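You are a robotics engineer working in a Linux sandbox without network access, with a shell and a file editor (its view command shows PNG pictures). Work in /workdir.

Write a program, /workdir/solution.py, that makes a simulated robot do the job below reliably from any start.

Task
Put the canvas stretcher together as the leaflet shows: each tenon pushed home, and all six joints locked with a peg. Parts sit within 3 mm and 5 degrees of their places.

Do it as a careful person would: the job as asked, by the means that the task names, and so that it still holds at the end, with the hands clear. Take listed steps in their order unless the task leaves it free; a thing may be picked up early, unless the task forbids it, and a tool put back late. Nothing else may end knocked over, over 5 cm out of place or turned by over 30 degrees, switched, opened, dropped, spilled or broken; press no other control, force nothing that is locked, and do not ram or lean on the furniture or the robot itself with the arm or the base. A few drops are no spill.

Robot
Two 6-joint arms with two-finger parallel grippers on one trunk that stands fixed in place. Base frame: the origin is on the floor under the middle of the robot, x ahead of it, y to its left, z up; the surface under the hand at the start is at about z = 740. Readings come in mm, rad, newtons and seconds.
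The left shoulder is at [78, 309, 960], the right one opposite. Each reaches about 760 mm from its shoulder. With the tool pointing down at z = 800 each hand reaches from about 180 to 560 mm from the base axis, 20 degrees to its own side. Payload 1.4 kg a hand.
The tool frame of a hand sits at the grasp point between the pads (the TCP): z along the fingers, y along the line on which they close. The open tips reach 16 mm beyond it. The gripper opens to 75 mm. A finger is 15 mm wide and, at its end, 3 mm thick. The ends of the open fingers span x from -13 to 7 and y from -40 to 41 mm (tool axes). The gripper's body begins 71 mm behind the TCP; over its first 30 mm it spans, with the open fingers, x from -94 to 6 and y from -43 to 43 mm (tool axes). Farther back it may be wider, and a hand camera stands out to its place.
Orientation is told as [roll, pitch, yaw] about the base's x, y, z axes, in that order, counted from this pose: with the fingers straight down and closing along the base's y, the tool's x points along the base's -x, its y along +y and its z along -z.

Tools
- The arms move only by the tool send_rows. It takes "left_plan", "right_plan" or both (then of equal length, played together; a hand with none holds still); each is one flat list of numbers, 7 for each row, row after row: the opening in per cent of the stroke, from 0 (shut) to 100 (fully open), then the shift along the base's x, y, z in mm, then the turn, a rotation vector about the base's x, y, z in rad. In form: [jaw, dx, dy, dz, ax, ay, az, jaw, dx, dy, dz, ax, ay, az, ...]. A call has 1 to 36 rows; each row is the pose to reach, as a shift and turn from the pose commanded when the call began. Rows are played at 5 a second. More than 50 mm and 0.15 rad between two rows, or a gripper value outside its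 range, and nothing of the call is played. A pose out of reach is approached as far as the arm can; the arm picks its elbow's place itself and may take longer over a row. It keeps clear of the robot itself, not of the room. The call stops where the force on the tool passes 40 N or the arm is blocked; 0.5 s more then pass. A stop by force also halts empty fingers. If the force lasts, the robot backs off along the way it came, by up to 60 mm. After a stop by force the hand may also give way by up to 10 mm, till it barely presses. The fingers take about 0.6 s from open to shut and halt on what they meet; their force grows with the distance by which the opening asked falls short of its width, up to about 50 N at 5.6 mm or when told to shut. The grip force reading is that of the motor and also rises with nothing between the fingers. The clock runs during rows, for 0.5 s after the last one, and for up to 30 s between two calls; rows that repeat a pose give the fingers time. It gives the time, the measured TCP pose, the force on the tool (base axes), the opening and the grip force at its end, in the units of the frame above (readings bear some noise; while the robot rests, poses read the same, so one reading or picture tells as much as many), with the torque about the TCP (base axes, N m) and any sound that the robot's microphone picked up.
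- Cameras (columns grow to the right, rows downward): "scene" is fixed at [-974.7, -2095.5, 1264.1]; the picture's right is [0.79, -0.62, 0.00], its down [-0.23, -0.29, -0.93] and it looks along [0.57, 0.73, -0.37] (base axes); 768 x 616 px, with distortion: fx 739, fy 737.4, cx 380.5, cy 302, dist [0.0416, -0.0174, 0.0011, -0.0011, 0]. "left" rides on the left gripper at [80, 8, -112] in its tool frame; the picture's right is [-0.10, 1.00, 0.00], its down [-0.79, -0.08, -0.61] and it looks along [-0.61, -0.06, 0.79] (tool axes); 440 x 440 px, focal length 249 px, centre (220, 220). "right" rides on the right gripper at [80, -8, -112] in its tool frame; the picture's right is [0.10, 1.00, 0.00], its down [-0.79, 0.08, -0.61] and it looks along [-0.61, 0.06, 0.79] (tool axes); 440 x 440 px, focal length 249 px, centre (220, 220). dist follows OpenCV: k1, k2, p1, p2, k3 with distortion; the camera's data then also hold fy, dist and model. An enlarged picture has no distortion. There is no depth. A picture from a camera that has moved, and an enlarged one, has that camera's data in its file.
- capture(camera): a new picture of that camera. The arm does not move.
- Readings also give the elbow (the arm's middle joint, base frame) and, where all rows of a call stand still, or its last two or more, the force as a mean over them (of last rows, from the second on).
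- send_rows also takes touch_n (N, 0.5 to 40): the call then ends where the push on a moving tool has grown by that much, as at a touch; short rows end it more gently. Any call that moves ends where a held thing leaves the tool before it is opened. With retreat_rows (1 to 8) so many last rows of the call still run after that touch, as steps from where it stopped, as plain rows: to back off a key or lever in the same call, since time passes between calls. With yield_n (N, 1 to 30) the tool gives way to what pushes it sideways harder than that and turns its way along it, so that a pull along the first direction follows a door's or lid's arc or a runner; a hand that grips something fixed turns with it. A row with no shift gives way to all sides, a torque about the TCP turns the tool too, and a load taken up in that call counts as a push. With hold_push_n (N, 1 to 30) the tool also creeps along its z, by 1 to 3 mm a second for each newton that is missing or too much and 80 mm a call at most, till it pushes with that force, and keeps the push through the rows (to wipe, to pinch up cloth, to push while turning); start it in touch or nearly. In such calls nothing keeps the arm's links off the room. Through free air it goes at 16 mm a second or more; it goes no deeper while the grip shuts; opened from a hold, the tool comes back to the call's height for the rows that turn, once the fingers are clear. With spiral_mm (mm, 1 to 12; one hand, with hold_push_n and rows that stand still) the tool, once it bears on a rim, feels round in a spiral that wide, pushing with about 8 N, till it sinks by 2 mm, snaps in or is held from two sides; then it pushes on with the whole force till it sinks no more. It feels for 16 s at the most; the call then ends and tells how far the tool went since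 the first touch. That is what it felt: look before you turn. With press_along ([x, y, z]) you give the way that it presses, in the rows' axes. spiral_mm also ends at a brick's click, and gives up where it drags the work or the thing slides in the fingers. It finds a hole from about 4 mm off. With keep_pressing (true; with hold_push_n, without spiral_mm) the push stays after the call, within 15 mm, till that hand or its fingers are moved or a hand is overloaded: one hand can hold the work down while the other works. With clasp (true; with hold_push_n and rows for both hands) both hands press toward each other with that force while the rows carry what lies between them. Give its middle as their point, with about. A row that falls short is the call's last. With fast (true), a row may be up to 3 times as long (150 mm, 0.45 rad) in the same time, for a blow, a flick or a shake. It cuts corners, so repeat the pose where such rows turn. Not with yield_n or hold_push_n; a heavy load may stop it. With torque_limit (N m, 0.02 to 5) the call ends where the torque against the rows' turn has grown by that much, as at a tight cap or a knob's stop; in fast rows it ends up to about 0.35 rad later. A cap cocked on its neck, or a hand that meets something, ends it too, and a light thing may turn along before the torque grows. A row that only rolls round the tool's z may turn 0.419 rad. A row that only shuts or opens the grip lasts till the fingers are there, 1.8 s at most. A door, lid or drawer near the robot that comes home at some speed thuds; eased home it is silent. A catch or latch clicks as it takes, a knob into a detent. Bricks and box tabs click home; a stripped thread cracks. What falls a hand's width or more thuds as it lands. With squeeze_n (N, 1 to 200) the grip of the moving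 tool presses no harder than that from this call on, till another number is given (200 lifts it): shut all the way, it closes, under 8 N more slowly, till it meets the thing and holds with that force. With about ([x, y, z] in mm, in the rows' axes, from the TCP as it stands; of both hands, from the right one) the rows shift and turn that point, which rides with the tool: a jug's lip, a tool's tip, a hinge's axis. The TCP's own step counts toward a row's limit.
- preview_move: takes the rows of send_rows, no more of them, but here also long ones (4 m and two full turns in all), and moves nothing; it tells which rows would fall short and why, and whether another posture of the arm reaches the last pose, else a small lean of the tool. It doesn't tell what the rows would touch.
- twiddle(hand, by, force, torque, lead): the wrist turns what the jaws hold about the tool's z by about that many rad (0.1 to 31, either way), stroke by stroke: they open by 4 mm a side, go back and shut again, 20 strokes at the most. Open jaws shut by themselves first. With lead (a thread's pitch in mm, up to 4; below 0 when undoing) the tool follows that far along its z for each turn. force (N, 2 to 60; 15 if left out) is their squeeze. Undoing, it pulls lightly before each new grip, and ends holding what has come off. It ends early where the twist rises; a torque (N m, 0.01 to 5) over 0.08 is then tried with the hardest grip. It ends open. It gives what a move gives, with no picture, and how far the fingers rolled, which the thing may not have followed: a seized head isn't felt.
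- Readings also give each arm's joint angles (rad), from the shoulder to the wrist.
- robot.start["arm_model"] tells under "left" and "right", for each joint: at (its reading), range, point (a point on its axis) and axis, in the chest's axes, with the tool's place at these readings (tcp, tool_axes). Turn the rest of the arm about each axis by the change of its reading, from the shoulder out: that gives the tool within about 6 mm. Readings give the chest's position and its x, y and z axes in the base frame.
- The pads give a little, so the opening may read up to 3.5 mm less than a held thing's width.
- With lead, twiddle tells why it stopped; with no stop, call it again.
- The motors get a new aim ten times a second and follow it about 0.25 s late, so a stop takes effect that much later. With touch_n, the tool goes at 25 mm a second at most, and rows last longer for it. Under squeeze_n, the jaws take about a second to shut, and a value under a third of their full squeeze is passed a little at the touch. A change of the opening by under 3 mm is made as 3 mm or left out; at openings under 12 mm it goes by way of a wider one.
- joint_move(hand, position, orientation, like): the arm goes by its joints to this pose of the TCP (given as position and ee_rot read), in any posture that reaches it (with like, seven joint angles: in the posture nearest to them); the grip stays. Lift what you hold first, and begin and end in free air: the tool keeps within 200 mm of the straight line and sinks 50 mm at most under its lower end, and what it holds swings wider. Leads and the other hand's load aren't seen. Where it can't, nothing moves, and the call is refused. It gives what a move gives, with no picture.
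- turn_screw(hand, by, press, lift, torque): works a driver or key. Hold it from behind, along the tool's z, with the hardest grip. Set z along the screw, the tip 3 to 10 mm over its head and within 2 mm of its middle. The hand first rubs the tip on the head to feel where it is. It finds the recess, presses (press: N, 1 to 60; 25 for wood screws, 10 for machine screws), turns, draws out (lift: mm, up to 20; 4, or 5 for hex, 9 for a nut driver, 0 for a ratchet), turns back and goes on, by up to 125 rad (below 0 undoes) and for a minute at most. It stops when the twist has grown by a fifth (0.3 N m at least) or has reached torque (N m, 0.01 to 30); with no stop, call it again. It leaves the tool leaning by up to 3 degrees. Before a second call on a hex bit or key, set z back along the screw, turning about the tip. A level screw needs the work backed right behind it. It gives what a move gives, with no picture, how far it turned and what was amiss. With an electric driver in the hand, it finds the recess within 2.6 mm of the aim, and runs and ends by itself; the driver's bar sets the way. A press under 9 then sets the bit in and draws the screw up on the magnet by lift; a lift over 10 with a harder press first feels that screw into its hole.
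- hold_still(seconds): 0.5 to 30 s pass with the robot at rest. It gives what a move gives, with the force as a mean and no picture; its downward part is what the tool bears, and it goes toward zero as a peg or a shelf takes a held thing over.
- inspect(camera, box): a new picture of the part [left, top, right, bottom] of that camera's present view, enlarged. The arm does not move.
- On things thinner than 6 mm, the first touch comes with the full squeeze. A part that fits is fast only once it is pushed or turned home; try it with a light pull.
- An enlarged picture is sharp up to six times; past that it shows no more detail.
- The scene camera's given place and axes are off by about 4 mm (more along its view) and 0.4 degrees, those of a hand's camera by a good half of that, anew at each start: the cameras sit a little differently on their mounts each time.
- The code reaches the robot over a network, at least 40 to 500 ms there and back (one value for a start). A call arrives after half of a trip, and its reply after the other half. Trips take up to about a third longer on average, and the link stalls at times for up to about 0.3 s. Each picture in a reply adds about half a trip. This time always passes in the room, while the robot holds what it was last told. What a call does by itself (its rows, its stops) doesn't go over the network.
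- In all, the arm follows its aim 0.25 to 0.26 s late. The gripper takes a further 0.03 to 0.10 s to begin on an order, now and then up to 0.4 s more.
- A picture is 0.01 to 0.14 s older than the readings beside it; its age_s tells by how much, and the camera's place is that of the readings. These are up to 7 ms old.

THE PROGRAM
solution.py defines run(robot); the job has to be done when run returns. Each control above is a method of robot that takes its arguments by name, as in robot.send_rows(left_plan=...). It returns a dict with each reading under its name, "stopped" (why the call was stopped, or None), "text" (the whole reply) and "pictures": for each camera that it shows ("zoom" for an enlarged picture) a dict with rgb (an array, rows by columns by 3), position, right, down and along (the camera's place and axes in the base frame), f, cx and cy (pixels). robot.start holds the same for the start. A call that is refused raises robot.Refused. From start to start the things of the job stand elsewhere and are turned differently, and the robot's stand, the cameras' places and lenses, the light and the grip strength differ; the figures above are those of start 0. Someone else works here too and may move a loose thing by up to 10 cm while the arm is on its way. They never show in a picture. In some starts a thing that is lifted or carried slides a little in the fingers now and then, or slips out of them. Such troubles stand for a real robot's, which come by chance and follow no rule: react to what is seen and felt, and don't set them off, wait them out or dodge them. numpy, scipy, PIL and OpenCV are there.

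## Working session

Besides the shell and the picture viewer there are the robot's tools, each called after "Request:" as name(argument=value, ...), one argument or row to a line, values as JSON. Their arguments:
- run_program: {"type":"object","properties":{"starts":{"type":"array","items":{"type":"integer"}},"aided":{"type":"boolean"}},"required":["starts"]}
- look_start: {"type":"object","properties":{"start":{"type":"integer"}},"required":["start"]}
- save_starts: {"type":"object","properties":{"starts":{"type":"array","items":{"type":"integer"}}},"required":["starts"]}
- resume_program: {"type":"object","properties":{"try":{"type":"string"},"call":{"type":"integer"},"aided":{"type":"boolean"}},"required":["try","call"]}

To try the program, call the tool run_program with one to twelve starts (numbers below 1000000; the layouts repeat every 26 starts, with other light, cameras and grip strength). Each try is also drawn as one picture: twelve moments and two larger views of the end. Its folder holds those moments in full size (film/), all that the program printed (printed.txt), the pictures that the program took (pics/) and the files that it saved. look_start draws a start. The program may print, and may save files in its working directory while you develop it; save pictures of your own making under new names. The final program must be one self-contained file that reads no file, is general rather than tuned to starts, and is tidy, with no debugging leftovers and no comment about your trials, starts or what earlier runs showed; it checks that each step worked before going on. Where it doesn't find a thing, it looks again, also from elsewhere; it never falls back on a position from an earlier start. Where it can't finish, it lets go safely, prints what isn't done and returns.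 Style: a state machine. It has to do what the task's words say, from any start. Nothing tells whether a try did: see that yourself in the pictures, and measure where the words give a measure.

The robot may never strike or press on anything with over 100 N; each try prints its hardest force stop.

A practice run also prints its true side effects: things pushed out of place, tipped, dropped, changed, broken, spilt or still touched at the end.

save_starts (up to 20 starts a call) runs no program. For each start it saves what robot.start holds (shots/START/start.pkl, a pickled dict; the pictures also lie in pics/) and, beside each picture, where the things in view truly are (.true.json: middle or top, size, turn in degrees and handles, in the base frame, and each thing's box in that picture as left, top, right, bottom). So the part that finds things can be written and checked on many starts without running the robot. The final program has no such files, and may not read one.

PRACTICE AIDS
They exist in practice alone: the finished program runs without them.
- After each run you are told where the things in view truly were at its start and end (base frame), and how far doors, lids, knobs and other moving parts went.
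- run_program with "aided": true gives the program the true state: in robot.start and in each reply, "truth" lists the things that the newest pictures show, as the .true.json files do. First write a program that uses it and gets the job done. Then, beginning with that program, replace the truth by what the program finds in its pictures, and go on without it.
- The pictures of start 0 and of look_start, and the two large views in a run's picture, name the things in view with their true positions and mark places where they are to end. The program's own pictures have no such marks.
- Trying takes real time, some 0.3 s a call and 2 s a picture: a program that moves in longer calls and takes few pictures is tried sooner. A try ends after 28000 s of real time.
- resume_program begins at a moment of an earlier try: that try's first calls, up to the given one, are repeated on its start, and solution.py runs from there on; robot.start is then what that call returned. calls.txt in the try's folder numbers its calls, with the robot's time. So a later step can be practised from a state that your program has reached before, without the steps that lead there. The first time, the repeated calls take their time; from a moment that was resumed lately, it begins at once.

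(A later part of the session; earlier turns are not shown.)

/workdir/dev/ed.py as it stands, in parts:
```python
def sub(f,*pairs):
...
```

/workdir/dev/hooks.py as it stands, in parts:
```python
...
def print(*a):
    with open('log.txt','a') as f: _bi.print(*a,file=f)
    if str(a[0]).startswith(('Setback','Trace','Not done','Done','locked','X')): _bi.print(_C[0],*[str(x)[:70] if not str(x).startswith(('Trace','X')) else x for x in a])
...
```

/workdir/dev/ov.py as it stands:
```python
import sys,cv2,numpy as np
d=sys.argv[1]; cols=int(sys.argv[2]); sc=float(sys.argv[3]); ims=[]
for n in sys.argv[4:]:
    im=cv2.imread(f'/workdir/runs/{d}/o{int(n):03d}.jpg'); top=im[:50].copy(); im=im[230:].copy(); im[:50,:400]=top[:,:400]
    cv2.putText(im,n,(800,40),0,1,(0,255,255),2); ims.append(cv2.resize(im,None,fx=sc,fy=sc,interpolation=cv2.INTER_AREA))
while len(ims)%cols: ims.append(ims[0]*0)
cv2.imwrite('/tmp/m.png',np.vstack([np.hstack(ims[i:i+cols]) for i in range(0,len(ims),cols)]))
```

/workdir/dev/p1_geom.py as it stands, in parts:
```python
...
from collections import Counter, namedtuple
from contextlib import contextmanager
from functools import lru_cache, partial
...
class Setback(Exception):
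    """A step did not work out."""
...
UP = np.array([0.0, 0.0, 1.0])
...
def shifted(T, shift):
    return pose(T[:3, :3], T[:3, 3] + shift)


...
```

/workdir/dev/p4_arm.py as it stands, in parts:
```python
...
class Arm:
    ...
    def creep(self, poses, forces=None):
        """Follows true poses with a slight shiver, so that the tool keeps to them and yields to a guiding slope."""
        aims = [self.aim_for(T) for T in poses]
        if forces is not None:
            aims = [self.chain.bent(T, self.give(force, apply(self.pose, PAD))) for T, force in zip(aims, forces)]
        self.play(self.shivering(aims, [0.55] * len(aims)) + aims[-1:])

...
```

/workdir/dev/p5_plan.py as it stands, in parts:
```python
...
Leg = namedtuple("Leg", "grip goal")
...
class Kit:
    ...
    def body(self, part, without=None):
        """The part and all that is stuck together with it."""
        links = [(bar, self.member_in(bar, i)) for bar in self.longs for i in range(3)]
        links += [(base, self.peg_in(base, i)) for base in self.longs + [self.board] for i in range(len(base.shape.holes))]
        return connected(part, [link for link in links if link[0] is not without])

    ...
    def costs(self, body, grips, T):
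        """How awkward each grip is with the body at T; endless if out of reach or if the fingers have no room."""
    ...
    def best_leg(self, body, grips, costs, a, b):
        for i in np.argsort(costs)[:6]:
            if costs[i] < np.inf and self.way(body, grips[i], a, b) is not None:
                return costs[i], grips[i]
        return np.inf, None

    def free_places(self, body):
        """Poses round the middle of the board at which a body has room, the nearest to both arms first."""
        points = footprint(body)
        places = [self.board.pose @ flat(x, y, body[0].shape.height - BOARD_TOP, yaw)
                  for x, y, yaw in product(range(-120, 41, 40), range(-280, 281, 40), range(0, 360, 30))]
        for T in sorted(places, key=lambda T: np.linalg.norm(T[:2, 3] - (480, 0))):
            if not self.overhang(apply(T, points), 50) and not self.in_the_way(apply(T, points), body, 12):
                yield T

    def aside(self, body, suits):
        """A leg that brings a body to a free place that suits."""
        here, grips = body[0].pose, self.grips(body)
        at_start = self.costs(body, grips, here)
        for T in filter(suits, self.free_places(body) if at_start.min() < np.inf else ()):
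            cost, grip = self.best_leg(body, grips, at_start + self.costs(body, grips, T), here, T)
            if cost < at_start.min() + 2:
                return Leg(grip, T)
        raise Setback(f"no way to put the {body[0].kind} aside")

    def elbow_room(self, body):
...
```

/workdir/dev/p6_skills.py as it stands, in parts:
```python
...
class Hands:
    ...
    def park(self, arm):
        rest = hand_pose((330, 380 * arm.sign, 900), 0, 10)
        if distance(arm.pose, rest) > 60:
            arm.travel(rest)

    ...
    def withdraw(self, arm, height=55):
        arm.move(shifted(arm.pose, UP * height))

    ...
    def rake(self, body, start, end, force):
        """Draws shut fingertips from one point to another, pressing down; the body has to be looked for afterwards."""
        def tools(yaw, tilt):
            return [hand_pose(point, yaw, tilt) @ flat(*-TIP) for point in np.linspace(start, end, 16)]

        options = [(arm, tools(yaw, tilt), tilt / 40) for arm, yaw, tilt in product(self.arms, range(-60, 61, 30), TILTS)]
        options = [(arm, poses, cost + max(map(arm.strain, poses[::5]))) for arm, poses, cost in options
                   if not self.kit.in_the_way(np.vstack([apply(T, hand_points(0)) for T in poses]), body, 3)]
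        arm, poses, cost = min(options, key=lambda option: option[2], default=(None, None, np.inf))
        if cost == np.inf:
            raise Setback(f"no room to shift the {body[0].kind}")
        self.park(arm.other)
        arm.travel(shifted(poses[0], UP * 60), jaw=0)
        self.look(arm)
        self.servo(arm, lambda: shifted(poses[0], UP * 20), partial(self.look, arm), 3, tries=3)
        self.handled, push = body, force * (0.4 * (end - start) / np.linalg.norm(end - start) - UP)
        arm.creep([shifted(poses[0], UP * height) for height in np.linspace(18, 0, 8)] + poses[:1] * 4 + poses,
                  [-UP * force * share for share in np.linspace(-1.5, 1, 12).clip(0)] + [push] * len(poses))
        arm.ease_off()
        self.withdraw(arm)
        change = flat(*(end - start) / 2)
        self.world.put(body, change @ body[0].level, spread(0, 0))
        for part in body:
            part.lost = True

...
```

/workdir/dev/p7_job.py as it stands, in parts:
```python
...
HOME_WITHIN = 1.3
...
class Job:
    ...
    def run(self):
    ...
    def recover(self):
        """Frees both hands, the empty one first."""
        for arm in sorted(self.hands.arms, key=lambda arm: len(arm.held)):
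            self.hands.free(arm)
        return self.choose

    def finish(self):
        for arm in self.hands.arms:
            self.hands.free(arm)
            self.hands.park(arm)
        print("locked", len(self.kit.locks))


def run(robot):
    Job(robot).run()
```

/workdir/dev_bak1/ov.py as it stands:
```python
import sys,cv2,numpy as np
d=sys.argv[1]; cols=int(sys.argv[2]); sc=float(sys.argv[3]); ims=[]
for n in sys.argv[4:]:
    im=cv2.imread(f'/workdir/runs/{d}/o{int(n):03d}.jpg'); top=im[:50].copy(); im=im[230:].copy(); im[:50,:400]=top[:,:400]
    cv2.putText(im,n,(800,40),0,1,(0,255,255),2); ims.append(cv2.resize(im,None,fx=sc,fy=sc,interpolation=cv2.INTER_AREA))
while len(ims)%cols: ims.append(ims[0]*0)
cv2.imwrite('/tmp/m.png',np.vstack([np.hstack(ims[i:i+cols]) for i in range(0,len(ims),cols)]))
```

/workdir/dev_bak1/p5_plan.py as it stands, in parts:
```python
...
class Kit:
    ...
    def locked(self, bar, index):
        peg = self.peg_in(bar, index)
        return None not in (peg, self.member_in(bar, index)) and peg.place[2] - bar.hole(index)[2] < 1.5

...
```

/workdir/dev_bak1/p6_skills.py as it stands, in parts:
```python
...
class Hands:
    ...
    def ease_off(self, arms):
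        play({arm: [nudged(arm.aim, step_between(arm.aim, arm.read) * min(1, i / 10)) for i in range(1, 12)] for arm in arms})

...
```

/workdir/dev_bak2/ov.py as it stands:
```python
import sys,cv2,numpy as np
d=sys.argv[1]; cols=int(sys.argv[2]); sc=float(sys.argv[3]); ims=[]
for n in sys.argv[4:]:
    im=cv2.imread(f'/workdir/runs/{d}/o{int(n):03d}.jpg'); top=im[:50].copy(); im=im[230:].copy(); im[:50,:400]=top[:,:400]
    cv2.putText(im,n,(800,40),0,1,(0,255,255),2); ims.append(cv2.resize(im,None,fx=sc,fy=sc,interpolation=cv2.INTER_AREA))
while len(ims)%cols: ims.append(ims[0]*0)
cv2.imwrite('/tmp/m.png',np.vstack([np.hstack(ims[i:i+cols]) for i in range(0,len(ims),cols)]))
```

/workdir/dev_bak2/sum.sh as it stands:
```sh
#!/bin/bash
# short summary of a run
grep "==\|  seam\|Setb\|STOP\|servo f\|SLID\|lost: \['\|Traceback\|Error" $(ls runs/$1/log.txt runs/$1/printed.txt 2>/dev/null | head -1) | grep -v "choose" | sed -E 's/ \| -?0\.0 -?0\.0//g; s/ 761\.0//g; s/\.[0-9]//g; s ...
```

```bash
cd /workdir; python3 - <<'E'
import sys; sys.path.insert(0,'dev')
from ed import sub
sub('p5_plan.py',('''        at_start = self.costs(body, grips, here)
        for T in filter(suits, self.free_places(body) if at_start.min() < np.inf else ()):
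            cost, grip = self.best_leg(body, grips, at_start + self.costs(body, grips, T), here, T)
            if cost < at_start.min() + 2:
                return Leg(grip, T)
        raise Setback(f"no way to put the {body[0].kind} aside")
''','''        at_start, least, leg = self.costs(body, grips, here), np.inf, None
        for T in filter(suits, self.free_places(body) if at_start.min() < np.inf else ()):
            cost, grip = self.best_leg(body, grips, at_start + self.costs(body, grips, T), here, T)
            if cost < least - 0.2:
                least, leg = cost, Leg(grip, T)
            if least < at_start.min() + 2:
                break
        if leg is None:
            raise Setback(f"no way to put the {body[0].kind} aside")
        return leg
'''),('product(range(-120, 41, 40), range(-280','product(range(-120, 81, 40), range(-280'))
sub('p6_skills.py',(('        self.handled, push = body, force','        arm.ease_off()\n        self.withdraw(arm)\n        change'),
'''        self.handled, way = body, (end - start) / np.linalg.norm(end - start)
        arm.creep([shifted(poses[0], UP * height) for height in np.linspace(18, -9, 12).clip(0)],
                  np.outer(np.linspace(-1.5, 1, 12).clip(0), -force * UP))
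        for friction in (0.4, 0.8, 1.2):
            ahead = [T for T in poses if (T[:3, 3] - arm.place) @ way > 0]
            if len(ahead) > 3:
                arm.creep(ahead, [force * (friction * way - UP)] * len(ahead))
'''))
sub('p7_job.py',(('    def finish(self):','def run(robot)'),'''    def rest(self):
        self.recover()
        for arm in self.hands.arms:
            self.hands.park(arm)

    def finish(self):
        """Takes the hands away, and tells what is left to do."""
        for _ in range(3):
            with suppress(Setback, self.robot.Refused):
                self.rest()
                break
        joints = [(bar, index) for bar in self.kit.longs for index in range(3) if (bar, index) not in self.kit.locks]
        apart = sum(self.seams.get(joint, np.inf) > HOME_WITHIN for joint in joints)
        print(f"Not done: {len(joints)} joints have no peg pressed home, and {apart} of them are not known to be closed."
              if joints else "Done: all six joints are closed and locked.")


'''))
sub('p1_geom.py',('import contextmanager','import contextmanager, suppress'))
E
dev/build.sh dev/dbg.py dev/hooks.py; python3 dev/lint.py
```

```text
undefined {'_tweak'}
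used once ['__getattr__', 'persistent_load', 'persistent_id']
attrs? ['BytesIO', 'Pickler', 'Unpickler', '_replace', 'as_euler', 'as_matrix', 'as_rotvec', 'b64decode', 'capture', 'choice', 'decompress', 'default_rng', 'format_exc', 'from_euler', 'from_matrix', 'function', 'hold', 'query', 'send_rows', 'stop']
long [977, 1863, 1899, 1908, 1922, 1925, 1929, 1952, 1956] lines 1970
```

Request:
run_program(
  starts=[0,3,6,8],
)

```text
start 0: the program ran to its end; ended at 1689 s after 742 calls; force stops 0; side effects: none; picture: runs/030_start0/film.png
truly, at the start (base frame, mm): long stretcher bar middle [450.0, 69.0, 761.0], turned -91.0 degrees; long stretcher bar middle [570.0, 322.0, 761.0], turned 179.0 degrees; short stretcher bar middle [560.0, -158.0, 761.0], turned -91.0 degrees; short stretcher bar middle [559.0, -243.0, 761.0], turned -91.0 degrees; narrow cross brace middle [572.0, 412.0, 761.0], turned -91.0 degrees; locking peg middle [432.0, -320.0, 768.0], turned -91.0 degrees; locking peg middle [482.0, -321.0, 768.0], turned -91.0 degrees; locking peg middle [532.0, -322.0, 768.0], turned -91.0 degrees; locking peg middle [582.0, -323.0, 768.0], turned -91.0 degrees; locking peg middle [632.0, -324.0, 768.0], turned -91.0 degrees; locking peg middle [682.0, -325.0, 768.0], turned -91.0 degrees
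truly, at the end (base frame, mm): long stretcher bar middle [638.0, -9.0, 761.0], turned 88.0 degrees; long stretcher bar middle [437.0, -3.0, 761.0], turned -92.0 degrees; short stretcher bar middle [532.0, -136.0, 761.0], turned -92.0 degrees; short stretcher bar middle [543.0, 124.0, 761.0], turned 88.0 degrees; narrow cross brace middle [538.0, -6.0, 761.0], turned 88.0 degrees; locking peg middle [631.0, -139.0, 768.0], turned 99.0 degrees; locking peg middle [636.0, -9.0, 768.0], turned 99.0 degrees; locking peg middle [434.0, -133.0, 768.0], turned -91.0 degrees; locking peg middle [641.0, 121.0, 768.0], turned 99.0 degrees; stretcher work board middle [565.0, 67.0, 755.0], turned -91.0 degrees
39 Setback: the long bar is not where it was
solution.py:1278: UserWarning: Gimbal lock detected. Setting third angle to zero since it is not possible to uniquely determine all angles.
  self.look(arm, [bar, peg])
solution.py:1281: UserWarning: Gimbal lock detected. Setting third angle to zero since it is not possible to uniquely determine all angles.
  self.look(arm, [bar, peg], peg.place, 3.5)
436 Setback: stopped in row 16 (left hand): the held thing left the tool; the comma
741 Setback: a place is out of sight
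741 Setback: a place is out of sight
741 Setback: a place is out of sight
741 Setback: a place is out of sight
741 Setback: a place is out of sight
741 Setback: a place is out of sight
741 Setback: a place is out of sight
741 Setback: a place is out of sight
741 Setback: a place is out of sight
741 Setback: a place is out of sight
742 Not done: 2 joints have no peg pressed home, and 2 of them are not kno

start 3: the program ran to its end; ended at 1662 s after 872 calls; force stops 0; side effects: none; picture: runs/030_start3/film.png
truly, at the start (base frame, mm): long stretcher bar middle [440.0, 63.0, 761.0], turned -91.0 degrees; long stretcher bar middle [559.0, 316.0, 761.0], turned 179.0 degrees; short stretcher bar middle [551.0, -164.0, 761.0], turned -91.0 degrees; short stretcher bar middle [549.0, -249.0, 761.0], turned -91.0 degrees; narrow cross brace middle [561.0, 406.0, 761.0], turned -91.0 degrees; locking peg middle [423.0, -327.0, 768.0], turned -91.0 degrees; locking peg middle [473.0, -328.0, 768.0], turned -91.0 degrees; locking peg middle [523.0, -329.0, 768.0], turned -91.0 degrees; locking peg middle [573.0, -330.0, 768.0], turned -91.0 degrees; locking peg middle [623.0, -330.0, 768.0], turned -91.0 degrees; locking peg middle [673.0, -331.0, 768.0], turned -91.0 degrees
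truly, at the end (base frame, mm): long stretcher bar middle [626.0, -12.0, 761.0], turned 88.0 degrees; long stretcher bar middle [425.0, -6.0, 761.0], turned -92.0 degrees; short stretcher bar middle [520.0, -139.0, 761.0], turned -92.0 degrees; short stretcher bar middle [530.0, 121.0, 761.0], turned 88.0 degrees; narrow cross brace middle [525.0, -9.0, 761.0], turned 88.0 degrees; locking peg middle [618.0, -142.0, 768.0], turned 121.0 degrees; locking peg middle [623.0, -11.0, 768.0], turned 99.0 degrees; locking peg middle [422.0, -136.0, 768.0], turned -90.0 degrees; locking peg middle [629.0, 118.0, 768.0], turned 77.0 degrees; stretcher work board middle [555.0, 61.0, 755.0], turned -91.0 degrees
44 Setback: stopped in row 4 (left hand): the held thing left the tool; the comman
189 Setback: the brace is not where it was
304 Setback: a peg does not go in
417 Setback: a peg does not go in
505 Setback: the peg is not where it was
521 Setback: the hand does not get to the peg
solution.py:1278: UserWarning: Gimbal lock detected. Setting third angle to zero since it is not possible to uniquely determine all angles.
  self.look(arm, [bar, peg])
solution.py:1281: UserWarning: Gimbal lock detected. Setting third angle to zero since it is not possible to uniquely determine all angles.
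  self.look(arm, [bar, peg], peg.place, 3.5)
680 Setback: stopped in row 6 (left hand): the held thing left the tool; the comman
871 Setback: a place is out of sight
871 Setback: a place is out of sight
871 Setback: a place is out of sight
871 Setback: a place is out of sight
871 Setback: a place is out of sight
871 Setback: a place is out of sight
871 Setback: a place is out of sight
871 Setback: a place is out of sight
871 Setback: a place is out of sight
871 Setback: a place is out of sight
872 Not done: 2 joints have no peg pressed home, and 2 of them are not kno

start 6: the program ran to its end; ended at 1286 s after 647 calls; force stops 0; side effects: none; picture: runs/030_start6/film.png
truly, at the start (base frame, mm): long stretcher bar middle [453.0, 56.0, 761.0], turned -92.0 degrees; long stretcher bar middle [579.0, 306.0, 761.0], turned 178.0 degrees; short stretcher bar middle [559.0, -174.0, 761.0], turned -92.0 degrees; short stretcher bar middle [555.0, -258.0, 761.0], turned -92.0 degrees; narrow cross brace middle [583.0, 396.0, 761.0], turned -92.0 degrees; locking peg middle [427.0, -333.0, 768.0], turned -92.0 degrees; locking peg middle [477.0, -335.0, 768.0], turned -92.0 degrees; locking peg middle [577.0, -339.0, 768.0], turned -92.0 degrees; locking peg middle [627.0, -342.0, 768.0], turned -92.0 degrees; locking peg middle [677.0, -344.0, 768.0], turned -92.0 degrees
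truly, at the end (base frame, mm): long stretcher bar middle [639.0, -5.0, 761.0], turned 88.0 degrees; long stretcher bar middle [438.0, 1.0, 761.0], turned -92.0 degrees; short stretcher bar middle [534.0, -132.0, 761.0], turned -92.0 degrees; short stretcher bar middle [542.0, 128.0, 761.0], turned 88.0 degrees; narrow cross brace middle [538.0, -2.0, 761.0], turned 88.0 degrees; locking peg middle [632.0, -135.0, 768.0], turned 121.0 degrees; locking peg middle [636.0, -5.0, 768.0], turned 77.0 degrees; locking peg middle [436.0, -129.0, 768.0], turned -95.0 degrees; locking peg middle [641.0, 125.0, 768.0], turned 122.0 degrees
solution.py:1278: UserWarning: Gimbal lock detected. Setting third angle to zero since it is not possible to uniquely determine all angles.
  self.look(arm, [bar, peg])
solution.py:1281: UserWarning: Gimbal lock detected. Setting third angle to zero since it is not possible to uniquely determine all angles.
  self.look(arm, [bar, peg], peg.place, 3.5)
646 Setback: a place is out of sight
646 Setback: a place is out of sight
646 Setback: a place is out of sight
646 Setback: a place is out of sight
646 Setback: a place is out of sight
646 Setback: a place is out of sight
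646 Setback: a place is out of sight
646 Setback: a place is out of sight
646 Setback: a place is out of sight
646 Setback: a place is out of sight
647 Not done: 2 joints have no peg pressed home, and 2 of them are not kno

start 8: the program ran to its end; ended at 1190 s after 633 calls; force stops 0; side effects: none; picture: runs/030_start8/film.png
truly, at the start (base frame, mm): long stretcher bar middle [446.0, 83.0, 761.0], turned -91.0 degrees; long stretcher bar middle [567.0, 336.0, 761.0], turned 179.0 degrees; short stretcher bar middle [556.0, -144.0, 761.0], turned -91.0 degrees; short stretcher bar middle [554.0, -229.0, 761.0], turned -91.0 degrees; narrow cross brace middle [569.0, 426.0, 761.0], turned -91.0 degrees
truly, at the end (base frame, mm): long stretcher bar middle [632.0, -16.0, 761.0], turned 89.0 degrees; long stretcher bar middle [431.0, -15.0, 761.0], turned -91.0 degrees; short stretcher bar middle [529.0, -145.0, 761.0], turned -90.0 degrees; short stretcher bar middle [534.0, 115.0, 761.0], turned 90.0 degrees; narrow cross brace middle [532.0, -15.0, 761.0], turned 90.0 degrees; locking peg middle [627.0, -146.0, 768.0], turned 123.0 degrees; locking peg middle [629.0, -16.0, 768.0], turned 100.0 degrees; locking peg middle [430.0, -145.0, 768.0], turned -92.0 degrees; locking peg middle [632.0, 114.0, 768.0], turned 78.0 degrees; stretcher work board middle [561.0, 81.0, 755.0], turned -91.0 degrees
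114 Setback: the short bar is not where it was
solution.py:1278: UserWarning: Gimbal lock detected. Setting third angle to zero since it is not possible to uniquely determine all angles.
  self.look(arm, [bar, peg])
solution.py:1281: UserWarning: Gimbal lock detected. Setting third angle to zero since it is not possible to uniquely determine all angles.
  self.look(arm, [bar, peg], peg.place, 3.5)
498 Setback: the brace is not where it was
506 Setback: the brace is not where it was
632 Setback: a place is out of sight
632 Setback: a place is out of sight
632 Setback: a place is out of sight
632 Setback: a place is out of sight
632 Setback: a place is out of sight
632 Setback: a place is out of sight
632 Setback: a place is out of sight
632 Setback: a place is out of sight
632 Setback: a place is out of sight
632 Setback: a place is out of sight
633 Not done: 2 joints have no peg pressed home, and 2 of them are not kno
```

```bash
cd /workdir; cat dev/seg.sh dev/sum.sh; dev/seg.sh 030_start3 255 345 | cut -c1-210
```

```text
#!/bin/bash
# seg.sh RUN FROM TO : compact log of the calls between two states
awk "/== call $2 /,/== call $3 /" $(ls runs/$1/log.txt runs/$1/printed.txt 2>/dev/null | head -1) | sed -E 's/<fit|<join|<carry|<lock|<move|<__enter__|<insert_peg//g; s/bd0:[^ ]* //; s/[Lsbrp]+[0-9]+:[0-9]+\/(0\.[89][0-9]|1\.00)\([0-9]+\/[0-9.]+\) ?//g' | cut -c1-170
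#!/bin/bash
# short summary of a run
grep "==\|  peg h\|  fallen\|  found\|  seam\|Setb\|STOP\|servo f\|SLID\|lost: \['\|Traceback\|Error" $(ls runs/$1/log.txt runs/$1/printed.txt 2>/dev/null | head -1) | grep -v "choose" | sed -E 's/ \| -?0\.0 -?0\.0//g; s/ 761\.0//g; s/\.[0-9]//g; s/== call //; s/ hold \[([-0-9]+) 0 10 \| 180 ([0-9]+) ([-0-9]+)\]/ o\1 t\2 f\3/' | cut -c1-${2:-130}
```

```bash
cd /workdir; dev/sum.sh 030_start3 150 | sed -n 14,90p
```

```text
44 t 103 recover
45 t 104 seek L1+0[439 69 -89]
     found L1 [437 72 -90] 182 10
47 t 110 lay L1[437 72 -90] [429 0 -89]
47 t 110 move L1+0[437 72 -90] left o0 t22 f180 -> [429 0 -89]
66 t 145 lay s4[518 -15 90] [574 128 0]
66 t 145 move s4+0[518 -15 90] left o0 t34 f-0 -> [574 128 -179]
85 t 178 fit s4[576 128 -179] L1[431 -3 -89] 0
119 t 239 check_seam L1[431 -2 -90] 0
     seam 0 believed 0
123 t 247 lay s3[558 -241 -179] [575 -132 0]
123 t 247 move s3+0[558 -241 -179] right o0 t22 f-0 -> [575 -132 -179]
143 t 281 fit s3[573 -136 -179] L1[430 -3 -89] 2
180 t 345 check_seam L1[431 -3 -89] 2
     seam 0 believed 0
184 t 353 lay br5[555 413 180] [575 -3 0]
184 t 353 move br5+0[555 413 180] left o0 t40 f-0 -> [575 -3 -179]
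   SORTED OUT, lost: ['br5']
Setback: the brace is not where it was
189 t 365 recover
190 t 366 seek br5+0[555 414 -179]
     found br5 [495 403 -0] 115 09
192 t 370 lay br5[495 403 -0] [575 -3 0]
192 t 370 move br5+0[495 403 -0] left o0 t40 f180 -> [575 -3 0]
211 t 405 fit br5[575 -4 -0] L1[431 -3 -89] 1
   SORTED OUT, lost: ['s4']
   SORTED OUT, lost: ['s4']
246 t 472 check_seam L1[431 -3 -89] 1
     seam 0 believed 0
250 t 479 seek s4+0[530 127 -179]
     found s4 [531 127 -179] 78 10
253 t 488 check_seam L1[431 -3 -89] 2
     seam 0 believed 0
257 t 496 check_seam L1[431 -3 -89] 0
     seam 0 believed 0
261 t 504 lock L1[431 -3 -89] 2
        servo failed [06 03 16] [ 04 -01 -02] sag [-05  08  03]
Setback: a peg does not go in
304 t 590 recover
        servo failed [-01  02 -15] [-08  01  05] sag [-17  05 -17]
333 t 641 fit s3[533 -132 -179] L1[432 -2 -89] 2
361 t 695 check_seam L1[432 -2 -89] 2
     seam 0 believed 0
365 t 703 check_seam L1[432 -2 -89] 1
     seam 0 believed -0
368 t 706 check_seam L1[432 -2 -89] 0
     seam 0 believed 0
372 t 715 lock L1[432 -3 -89] 2
Setback: a peg does not go in
417 t 805 recover
        servo failed [ 13 -01  21] [-07 -0  -0.  ] sag [ 0  -08  19]
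        servo failed [17 0  18] [-05 -09 -01] sag [ 02 -04  12]
461 t 888 fit s3[534 -131 -179] L1[433 -2 -89] 2
489 t 941 check_seam L1[433 -3 -89] 2
     seam 0 believed 0
493 t 949 check_seam L1[433 -2 -89] 1
     seam 0 believed -0
496 t 953 check_seam L1[433 -2 -89] 0
     seam 0 believed 0
500 t 962 lock L1[433 -3 -89] 2
   SORTED OUT, lost: ['p11']
Setback: the peg is not where it was
505 t 974 recover
506 t 976 seek p11+0[676 -318 778 | 20 -90 -20]
     found p11 [684 -318 770 | -150 -89 149] 35 10
509 t 978 lock L1[433 -3 -89] 2
        servo failed [-11 -06 -16] [ 07 -05  13] sag [0. 0. 0.]
Setback: the hand does not get to the peg
521 t 1001 recover
522 t 1002 lock L1[433 -3 -89] 2
   SORTED OUT, lost: ['s3']
565 t 1075 seek s3+0[531 -133 -179]
   SORTED OUT, lost: ['s3']
     found s3 [535 -132 -179] 75 10
567 t 1078 check_peg L1[434 -3 -89] 2
     peg height 0
570 t 1082 lock L1[433 -3 -89] 1
```

```bash
cd /workdir; dev/seg.sh 030_start3 "261 t 504 lock" "333 t 641 fit" | head -70; python3 dev/ov.py 030_start3 4 0.42 $(awk '/== call 261 t 504 lock/,/== call 304/' runs/030_start3/log.txt | grep -E "^ +[0-9]+ [LR] " | awk '{print $1}' | sed -n '3,14p')
```

```text
== call 261 t 504 lock L1[431.2 -3.7 761.0 | -0.0 0.0 -89.9] 2
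     take p11 right [17.8 0.0 9.1 | 180.0 -50.0 180.0]
  110 R take<take_peg 
  111 R take 
  112 R take 
  113 R take<take_peg 
     gap 14.5 in hand [18.8 0.9 9.3 | 180.0 -49.7 -179.8]
  114 R check_hold<_c<lift_peg 
  115 R check_hold<_c 
  116 R insert_peg rel [128.7 0.6 39.9 | 5.4 -89.8 84.7] F [-0.3 -0.3  0.2]
  117 R watch_peg rel [130.3 0.2 32.1 | -163.4 -89.6 -106.9] F [-1.2 -0.4  1.1]
  118 R watch_peg rel [130.8 1.0 31.3 | -139.7 -89.7 -130.5] F [ 0.6 -0.1  0.2]
  119 R watch_peg rel [129.7 2.1 32.5 | 173.4 -89.8 -83.4] F [-0.9 -0.4  1.2]
  120 R watch_peg rel [125.4 10.8 26.9 | 165.5 -87.5 -75.5] F [-1.7 -1.1  6.5]
  121 R watch_peg rel [130.9 1.9 31.5 | -24.0 -89.8 113.9] F [ 0.1  0.7 -0.3]
  122 R watch_peg rel [124.6 10.9 27.1 | 156.6 -87.4 -67.2] F [-1.2 -1.3  3. ]
  123 R watch_peg rel [129.3 2.1 32.0 | 84.8 -89.8 4.7] F [ 1.5 -0.6 -0.4]
  124 R watch_peg rel [127.4 10.8 27.1 | 169.5 -87.5 -79.9] F [-1.2 -0.6  6.2]
  125 R watch_peg rel [130.0 0.8 31.4 | -143.1 -89.8 -126.9] F [ 0.5 -0.6 -0.5]
  126 R watch_peg rel [129.3 2.8 32.9 | -42.7 -89.7 132.3] F [ 0.4  0.  -0.3]
  127 R watch_peg rel [129.5 3.2 33.2 | 118.0 -89.8 -28.5] F [ 0.2 -1.  -0.2]
  128 R watch_peg rel [130.6 1.2 30.7 | -30.3 -89.5 120.0] F [-0.1 -0.2 -0.2]
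        servo failed [0.66 0.53 1.26] [ 0.24 -0.41 -0.12] sag [-0.55  0.28  0.23]
  129 R watch_peg rel [126.3 11.5 27.3 | 163.8 -87.4 -74.5] F [-1.6 -0.8  4.3]
Setback: a peg does not go in
== call 304 t 590 recover
  130 R check_hold<_c<rack_peg 
  131 R insert_peg<rack_peg rel [124.2 -392.0 50.7 | -172.8 -89.9 172.3] F [-0.1 -0.1  0.7]
  132 R watch_peg rel [125.4 -389.6 44.9 | 179.2 -89.3 -179.4] F [-4.2  0.7  0.1]
  133 R watch_peg rel [123.9 -389.7 36.7 | -1.8 -89.6 1.1] F [-0.3  0.2 -0.4]
  134 R watch_peg rel [125.0 -388.6 40.7 | 100.4 -89.9 -101.1] F [ 7.6 -0.2 -1.2]
  135 R watch_peg rel [125.5 -390.5 42.3 | 96.3 -89.9 -97.1] F [ 2.2  0.1 -0.1]
        servo failed [-0.51  0.52 -1.35] [-0.08  0.01  0.15] sag [-1.07  0.15 -1.57]
  136 R watch_peg<rack_peg<free rel [122.9 -390.3 19.9 | 14.4 -89.4 -14.8] F [ 4.5 -1.1  0.6]
  137 R watch_peg<drive_peg<rack_peg rel [122.9 -390.6 19.8 | -6.7 -89.6 6.1] F [-0.4  0.1  5.3]
  138 R watch_peg<drive_peg<rack_peg rel [123.1 -390.6 19.7 | -5.5 -89.5 4.7] F [-1.4  0.3 10.1]
  139 R watch_peg<drive_peg<rack_peg rel [122.6 -390.6 19.1 | -5.7 -89.4 4.9] F [-3.4  0.  13. ]
  140 R watch_peg<drive_peg<rack_peg rel [122.7 -390.7 19.0 | -15.0 -89.5 14.3] F [-1.4 -1.2 19.2]
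  141 R watch_peg<drive_peg<rack_peg rel [122.9 -390.6 18.9 | -9.0 -89.4 8.2] F [-4.1  0.3 23.2]
== call 333 t 641 choose L1[432.9 -2.7 761.0 | -0.0 0.0 -89.5] gaps -0.2 -1.8 -0.6 pegs - - -
== call 333 t 641 fit s3[533.3 -132.4 761.0 | 0.0 -0.0 -179.8] L1[432.9 -2.7 761.0 | -0.0 0.0 -89.5] 2
```

View /tmp/m.png

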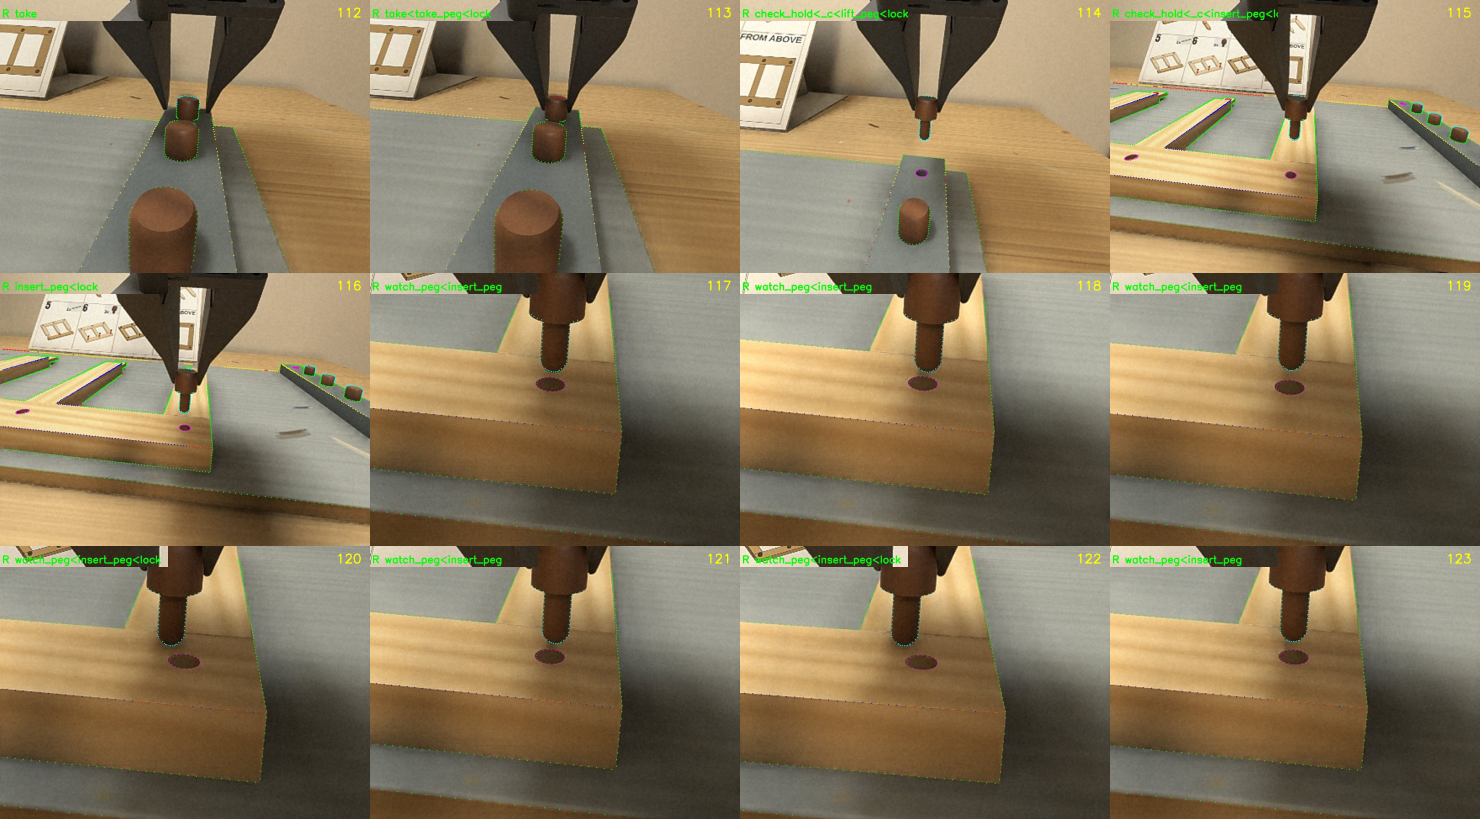

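```bash
cd /workdir; for r in 0 3 6 8; do echo "-- $r"; grep -A1 "SORTED OUT, lost: \['" runs/030_start$r/log.txt | grep -v "^--" | paste - - | cut -c1-190; done; dev/sum.sh 030_start8 150 | sed -n '/^4[3-9][0-9]/,/^56/p' | head -30
```

```text
-- 0
   SORTED OUT, lost: ['L1']	  16 L take 
   SORTED OUT, lost: ['s3']	  90 R take bd0:13/0.46(13/0.5) br5:78/0.97(35/1.0)
   SORTED OUT, lost: ['s3']	  91 R take<join<fit bd0:14/0.53(14/0.5) br5:49/0.97(31/1.0)
   SORTED OUT, lost: ['s3']	  97 R watch<join bd0:14/0.40(14/0.4) L1:92/0.99(29/1.0) br5:47/0.97(28/1.0) rel [1.3 138.0 0.3 | 0.2 -0.1 -89.9] F [-0.5 -0.1 -0.1]
   SORTED OUT, lost: ['s3']	  99 R watch<join bd0:14/0.41(14/0.4) L1:100/1.00(29/1.0) br5:46/0.97(28/1.0) rel [-1.8 137.6 -0.0 | -0.1 -0.0 -89.8] F [ 0.6 -0.4  1. ]
   SORTED OUT, lost: ['s3']	  101 R watch<join bd0:14/0.43(14/0.4) L1:91/0.99(29/1.0) br5:46/0.99(28/1.0) rel [-0.6 138.2 0.4 | -0.1 0.1 -90.1] F [2.3 1.9 0.6]
   SORTED OUT, lost: ['s3']	  103 R watch<slide<join<fit bd0:14/0.29(14/0.3) L1:158/0.98(21/1.0) br5:29/0.72(20/0.6) rel [-0.9 116.7 0.6 | 0.1 0.0 -89.6] F [-0.7 -1.3  1.5]
   SORTED OUT, lost: ['L2']	  175 R take bd0:23/0.82(9/0.6) s4:20/0.79(0/1.0) br5:70/1.00(0/0.0)
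   SORTED OUT, lost: ['L2']	  176 R take bd0:16/0.04(2/0.2) br5:74/0.97(4/1.0) p8:13/0.75(4/0.2)
   SORTED OUT, lost: ['L2']	  177 R take<carry<move bd0:12/0.23(5/0.6) br5:56/0.98(1/0.0) p8:13/0.79(4/0.3)
   SORTED OUT, lost: ['L1', 's3', 's4', 'br5', 'p6', 'p8', 'p11']	  204 L check_hold<_c<carry<move L2:64/0.76(20/1.0)
   SORTED OUT, lost: ['L1', 'L2', 's3', 's4', 'br5', 'p6', 'p8', 'p11']	  207 L set_down<move 
-- 3
   SORTED OUT, lost: ['br5']	  79 L take bd0:46/0.83(11/0.3)
   SORTED OUT, lost: ['s4']	  95 L watch<join<fit L1:70/0.86(38/1.0) s3:17/0.66(6/0.3) br5:58/0.95(9/1.0) rel [3.0 142.8 -1.2 | -0.1 0.3 89.3] F [ 0.4 -0.1 16.5]
   SORTED OUT, lost: ['s4']	  96 R watch<join<fit bd0:14/0.48(14/0.5) L1:97/0.97(30/1.0) br5:50/0.97(31/1.0) rel [1.2 143.2 -1.2 | -0.1 0.4 89.3] F [0.8 0.6 0. ]
   SORTED OUT, lost: ['p11']	  215 R take 
   SORTED OUT, lost: ['s3']	  241 R watch_peg<drive_peg<insert_peg<lock bd0:22/0.32(22/0.3) L1:76/0.78(15/1.0) p11:19/0.61(9/0.2) rel [130.2 0.4 9.4 | -88.3 -89.4 177.8] F [-2.3 -0.2 23.6]
   SORTED OUT, lost: ['s3']	  242 R search<seek 
-- 6
   SORTED OUT, lost: ['br5']	  5 L search<survey L2:123/0.90(25/0.5)
   SORTED OUT, lost: ['s3']	  24 L take bd0:22/0.70(7/0.1) s4:109/0.86(29/0.5)
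   SORTED OUT, lost: ['s3']	  25 L take bd0:21/0.48(5/0.0) s4:121/0.90(56/0.9)
   SORTED OUT, lost: ['s3']	  26 L take bd0:20/0.54(5/0.0) s4:118/0.89(50/0.8)
   SORTED OUT, lost: ['s3']	  27 L take<carry<move bd0:18/0.52(8/0.2) s4:96/0.92(44/0.8)
   SORTED OUT, lost: ['s3']	  30 L set_down<move bd0:12/0.30(12/0.3) L2:21/0.80(6/0.4) s4:84/0.94(33/0.9)
   SORTED OUT, lost: ['L2']	  74 L take<carry<move br5:80/1.00(11/1.0)
   SORTED OUT, lost: ['L2']	  79 L check_hold<_c<carry<move bd0:26/0.46(26/0.5) br5:93/0.89(47/0.8)
   SORTED OUT, lost: ['L2']	  81 L set_down<move bd0:24/0.16(24/0.2)
-- 8
   SORTED OUT, lost: ['s4']	  47 R take<carry<move 
   SORTED OUT, lost: ['s3']	  91 L watch<join<fit L1:72/0.85(37/1.0) s4:21/0.77(7/0.4) br5:64/0.98(11/0.9) rel [0.6 140.9 -1.2 | -0.3 0.2 89.4] F [ 0.7 -0.9 15.3]
   SORTED OUT, lost: ['L2']	  170 R take bd0:23/0.33(9/0.8) br5:70/1.00(0/0.0)
   SORTED OUT, lost: ['L2']	  171 R take bd0:16/0.09(3/0.5) br5:70/0.97(2/1.0) p8:13/0.75(4/0.2)
   SORTED OUT, lost: ['L2']	  172 R take<carry<move bd0:12/0.18(3/0.6) br5:61/0.96(5/0.8) p8:13/0.75(4/0.2)
   SORTED OUT, lost: ['L1', 's3', 's4', 'br5', 'p6', 'p8', 'p11']	  212 R measure_seam<_m<check_seam L2:113/0.83(30/1.0) rel [-0.3 101.2 -0.0 | 0.0 -0.0 -89.9] F [-1.5 -1.3 -0.6]
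   SORTED OUT, lost: ['L1', 's3', 's4', 'br5', 'p6', 'p8', 'p11']	  217 R measure_seam<_m<check_seam L2:109/0.86(30/1.0) rel [-0.3 101.2 0.0 | 0.0 -0.0 -89.9] F [-2.9 -1.1  0. ]
436 t 827 lay L2[516 326 89] [429 -2 -90]
436 t 827 move L2+0[516 326 89] left o-15 t22 f180 -> [429 -2 -90]
456 t 871 fit br5[573 -1 -179] L2[429 -3 -90] 1
494 t 942 check_seam L2[429 -2 -90] 1
   SORTED OUT, lost: ['L1', 's3', 's4', 'br5', 'p6', 'p8', 'p11']
Setback: the brace is not where it was
498 t 949 recover
498 t 949 seek L1+6[630 -4 89]
     found L1 [631 -5 89] 282 09
500 t 952 check_seam L2[429 -3 -90] 2
     seam 0 believed 1
503 t 957 check_seam L2[429 -5 -90] 1
   SORTED OUT, lost: ['L1', 's3', 's4', 'br5', 'p6', 'p8', 'p11']
Setback: the brace is not where it was
506 t 960 recover
506 t 960 seek L1+6[630 -7 89]
     found L1 [631 -10 89] 293 09
508 t 964 check_seam L2[429 -6 -90] 1
     seam 0 believed 0
511 t 969 check_seam L2[429 -6 -90] 0
     seam 0 believed 0
515 t 978 lock L2[429 -6 -90] 2
547 t 1036 check_peg L2[429 -7 -90] 2
     peg height 0
550 t 1038 lock L2[429 -7 -90] 1
579 t 1090 check_peg L2[429 -6 -90] 1
     peg height -1
582 t 1092 lock L2[428 -6 -90] 0
625 t 1172 check_peg L2[427 -8 -90] 0
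     peg height -0
```

```bash
cd /workdir; python3 - <<'E'
import cv2,numpy as np
L=[('8',211),('8',212),('0',90),('0',175),('0',204),('0',207),('6',24),('3',95),('3',241)]
ims=[cv2.putText(cv2.resize(cv2.imread(f'runs/030_start{r}/o{n:03d}.jpg'),(520,520),interpolation=cv2.INTER_AREA),f'{r}:{n}',(400,30),0,0.9,(0,255,255),2) for r,n in L]
cv2.imwrite('/tmp/m.png',np.vstack([np.hstack(ims[i:i+3]) for i in (0,3,6)]))
E
```

```text
(no output)
```

View /tmp/m.png

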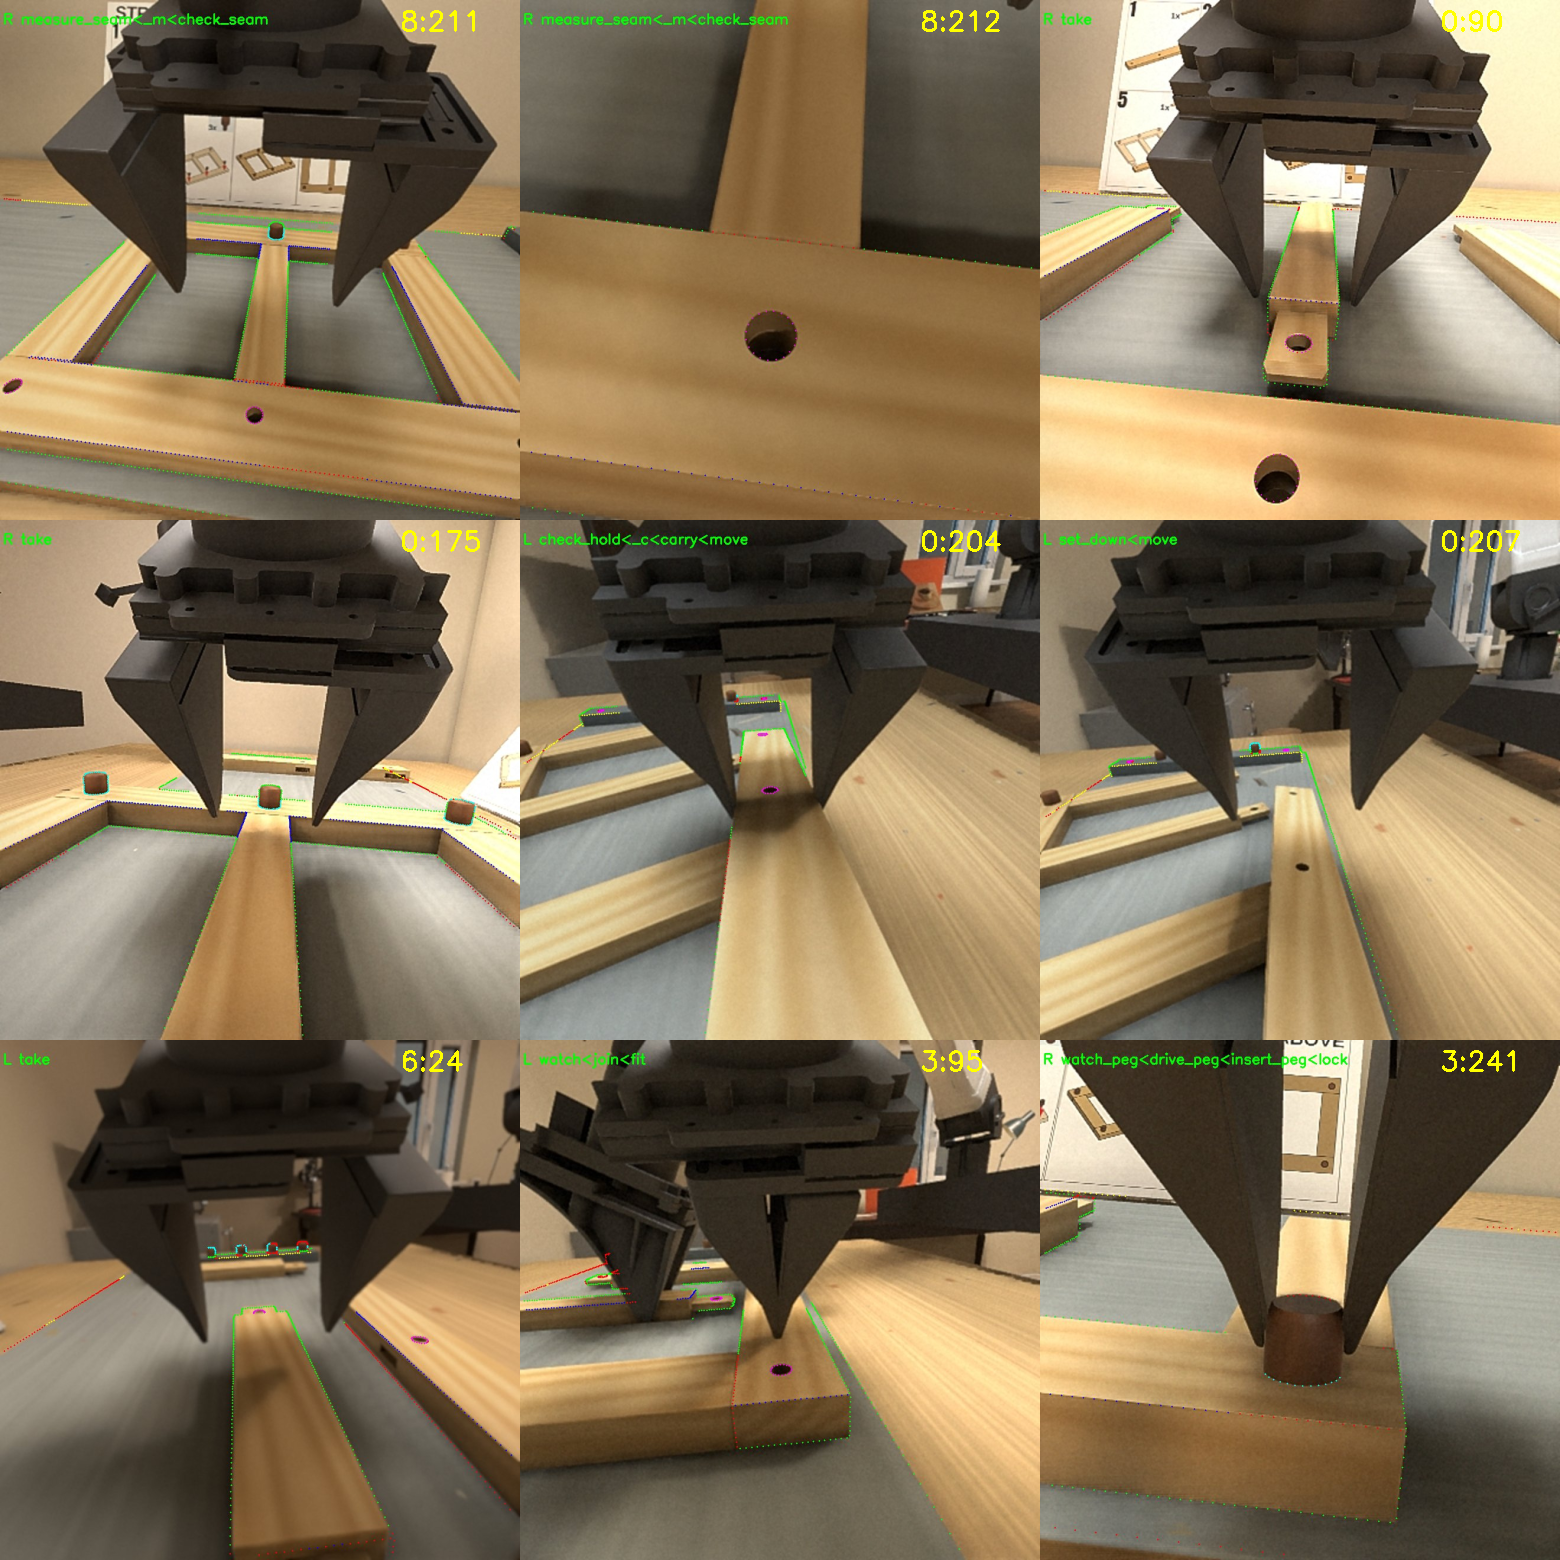

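```bash
cd /workdir; dev/seg.sh 030_start3 "417 t 805 recover" "522 t 1002 lock" | grep -v "watch\b\|seam\|choose" | sed -n '1,50p' | cut -c1-140; grep -c "R insert_peg\|L insert_peg" runs/030_start*/log.txt; for r in 0 3 6 8; do awk '/ lock L/{printf "\n%s h%s ", $3, $NF} /take p/{printf "%s tilt %s: ", $3, $9} /watch_peg<insert_peg<lock/{for(i=1;i<=NF;i++) if($i=="rel") printf "(%s %s %s) ", $(i+1),$(i+2),$(i+3)}' runs/030_start$r/log.txt; done | tr -d '[' | cut -c1-150
```

```text
runs/030_start0/log.txt:6
runs/030_start3/log.txt:10
runs/030_start6/log.txt:6
runs/030_start8/log.txt:6

261 h2 right tilt -50.0: take tilt : take tilt : (126.7 11.2 26.6) (130.3 2.2 12.2) 
308 h1 right tilt -80.0: take tilt : take tilt : (-0.2 3.2 14.2) 
340 h0 right tilt -62.0: take tilt : (-130.6 3.2 17.5) 
632 h2 right tilt -62.0: take tilt : take tilt : (130.1 2.2 13.3) 
669 h1 right tilt -74.0: take tilt : take tilt : (-0.4 2.6 14.7) 
697 h0 right tilt -62.0: take tilt : take tilt : (-129.7 2.1 12.4) 
261 h2 right tilt -50.0: take tilt : take tilt : (125.4 10.8 26.9) (124.6 10.9 27.1) (127.4 10.8 27.1) (126.3 11.5 27.3) 
372 h2 right tilt -50.0: take tilt : take tilt : (126.8 10.7 27.2) (126.1 11.2 27.3) (126.5 11.7 27.3) (125.5 12.3 27.3) 
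500 h2 right tilt -50.0: 
509 h2 right tilt -50.0: take tilt : take tilt : take tilt : take tilt : take tilt : 
522 h2 right tilt -50.0: take tilt : take tilt : take tilt : take tilt : take tilt : (130.3 1.1 12.9) 
570 h1 right tilt -80.0: take tilt : take tilt : (-0.4 3.0 13.4) 
598 h0 right tilt -62.0: take tilt : take tilt : (-129.9 2.8 15.1) 
774 h2 right tilt -62.0: take tilt : take tilt : (130.2 2.2 13.1) 
807 h1 right tilt -74.0: take tilt : take tilt : (0.3 2.7 16.0) 
835 h0 right tilt -62.0: take tilt : take tilt : (-130.3 3.3 14.8) 
282 h2 right tilt -50.0: take tilt : take tilt : (130.3 1.8 13.0) 
323 h1 right tilt -80.0: take tilt : take tilt : take tilt : (0.3 3.3 14.9) 
359 h0 right tilt -62.0: (-129.9 2.4 11.9) 
521 h2 right tilt -62.0: take tilt : take tilt : (127.8 5.7 26.5) (128.0 6.3 26.9) (130.3 1.4 11.6) 
576 h1 right tilt -74.0: take tilt : take tilt : take tilt : (0.3 1.9 12.3) 
608 h0 right tilt -62.0: take tilt : take tilt : (-130.2 3.2 14.3) 
249 h2 right tilt -50.0: take tilt : take tilt : (126.5 11.6 26.6) (129.7 1.4 11.1) 
296 h1 right tilt -80.0: take tilt : take tilt : (-0.1 3.3 14.4) 
326 h0 right tilt -62.0: take tilt : take tilt : (-135.4 2.1 25.0) (-130.7 2.9 16.5) 
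515 h2 right tilt -62.0: take tilt : take tilt : (129.6 2.6 13.5) 
550 h1 right tilt -74.0: take tilt : take tilt : (0.9 2.6 12.0) 
582 h0 right tilt -62.0: take tilt : take tilt : (-135.5 3.4 25.2) (-130.0 2.4 13.0) 
```

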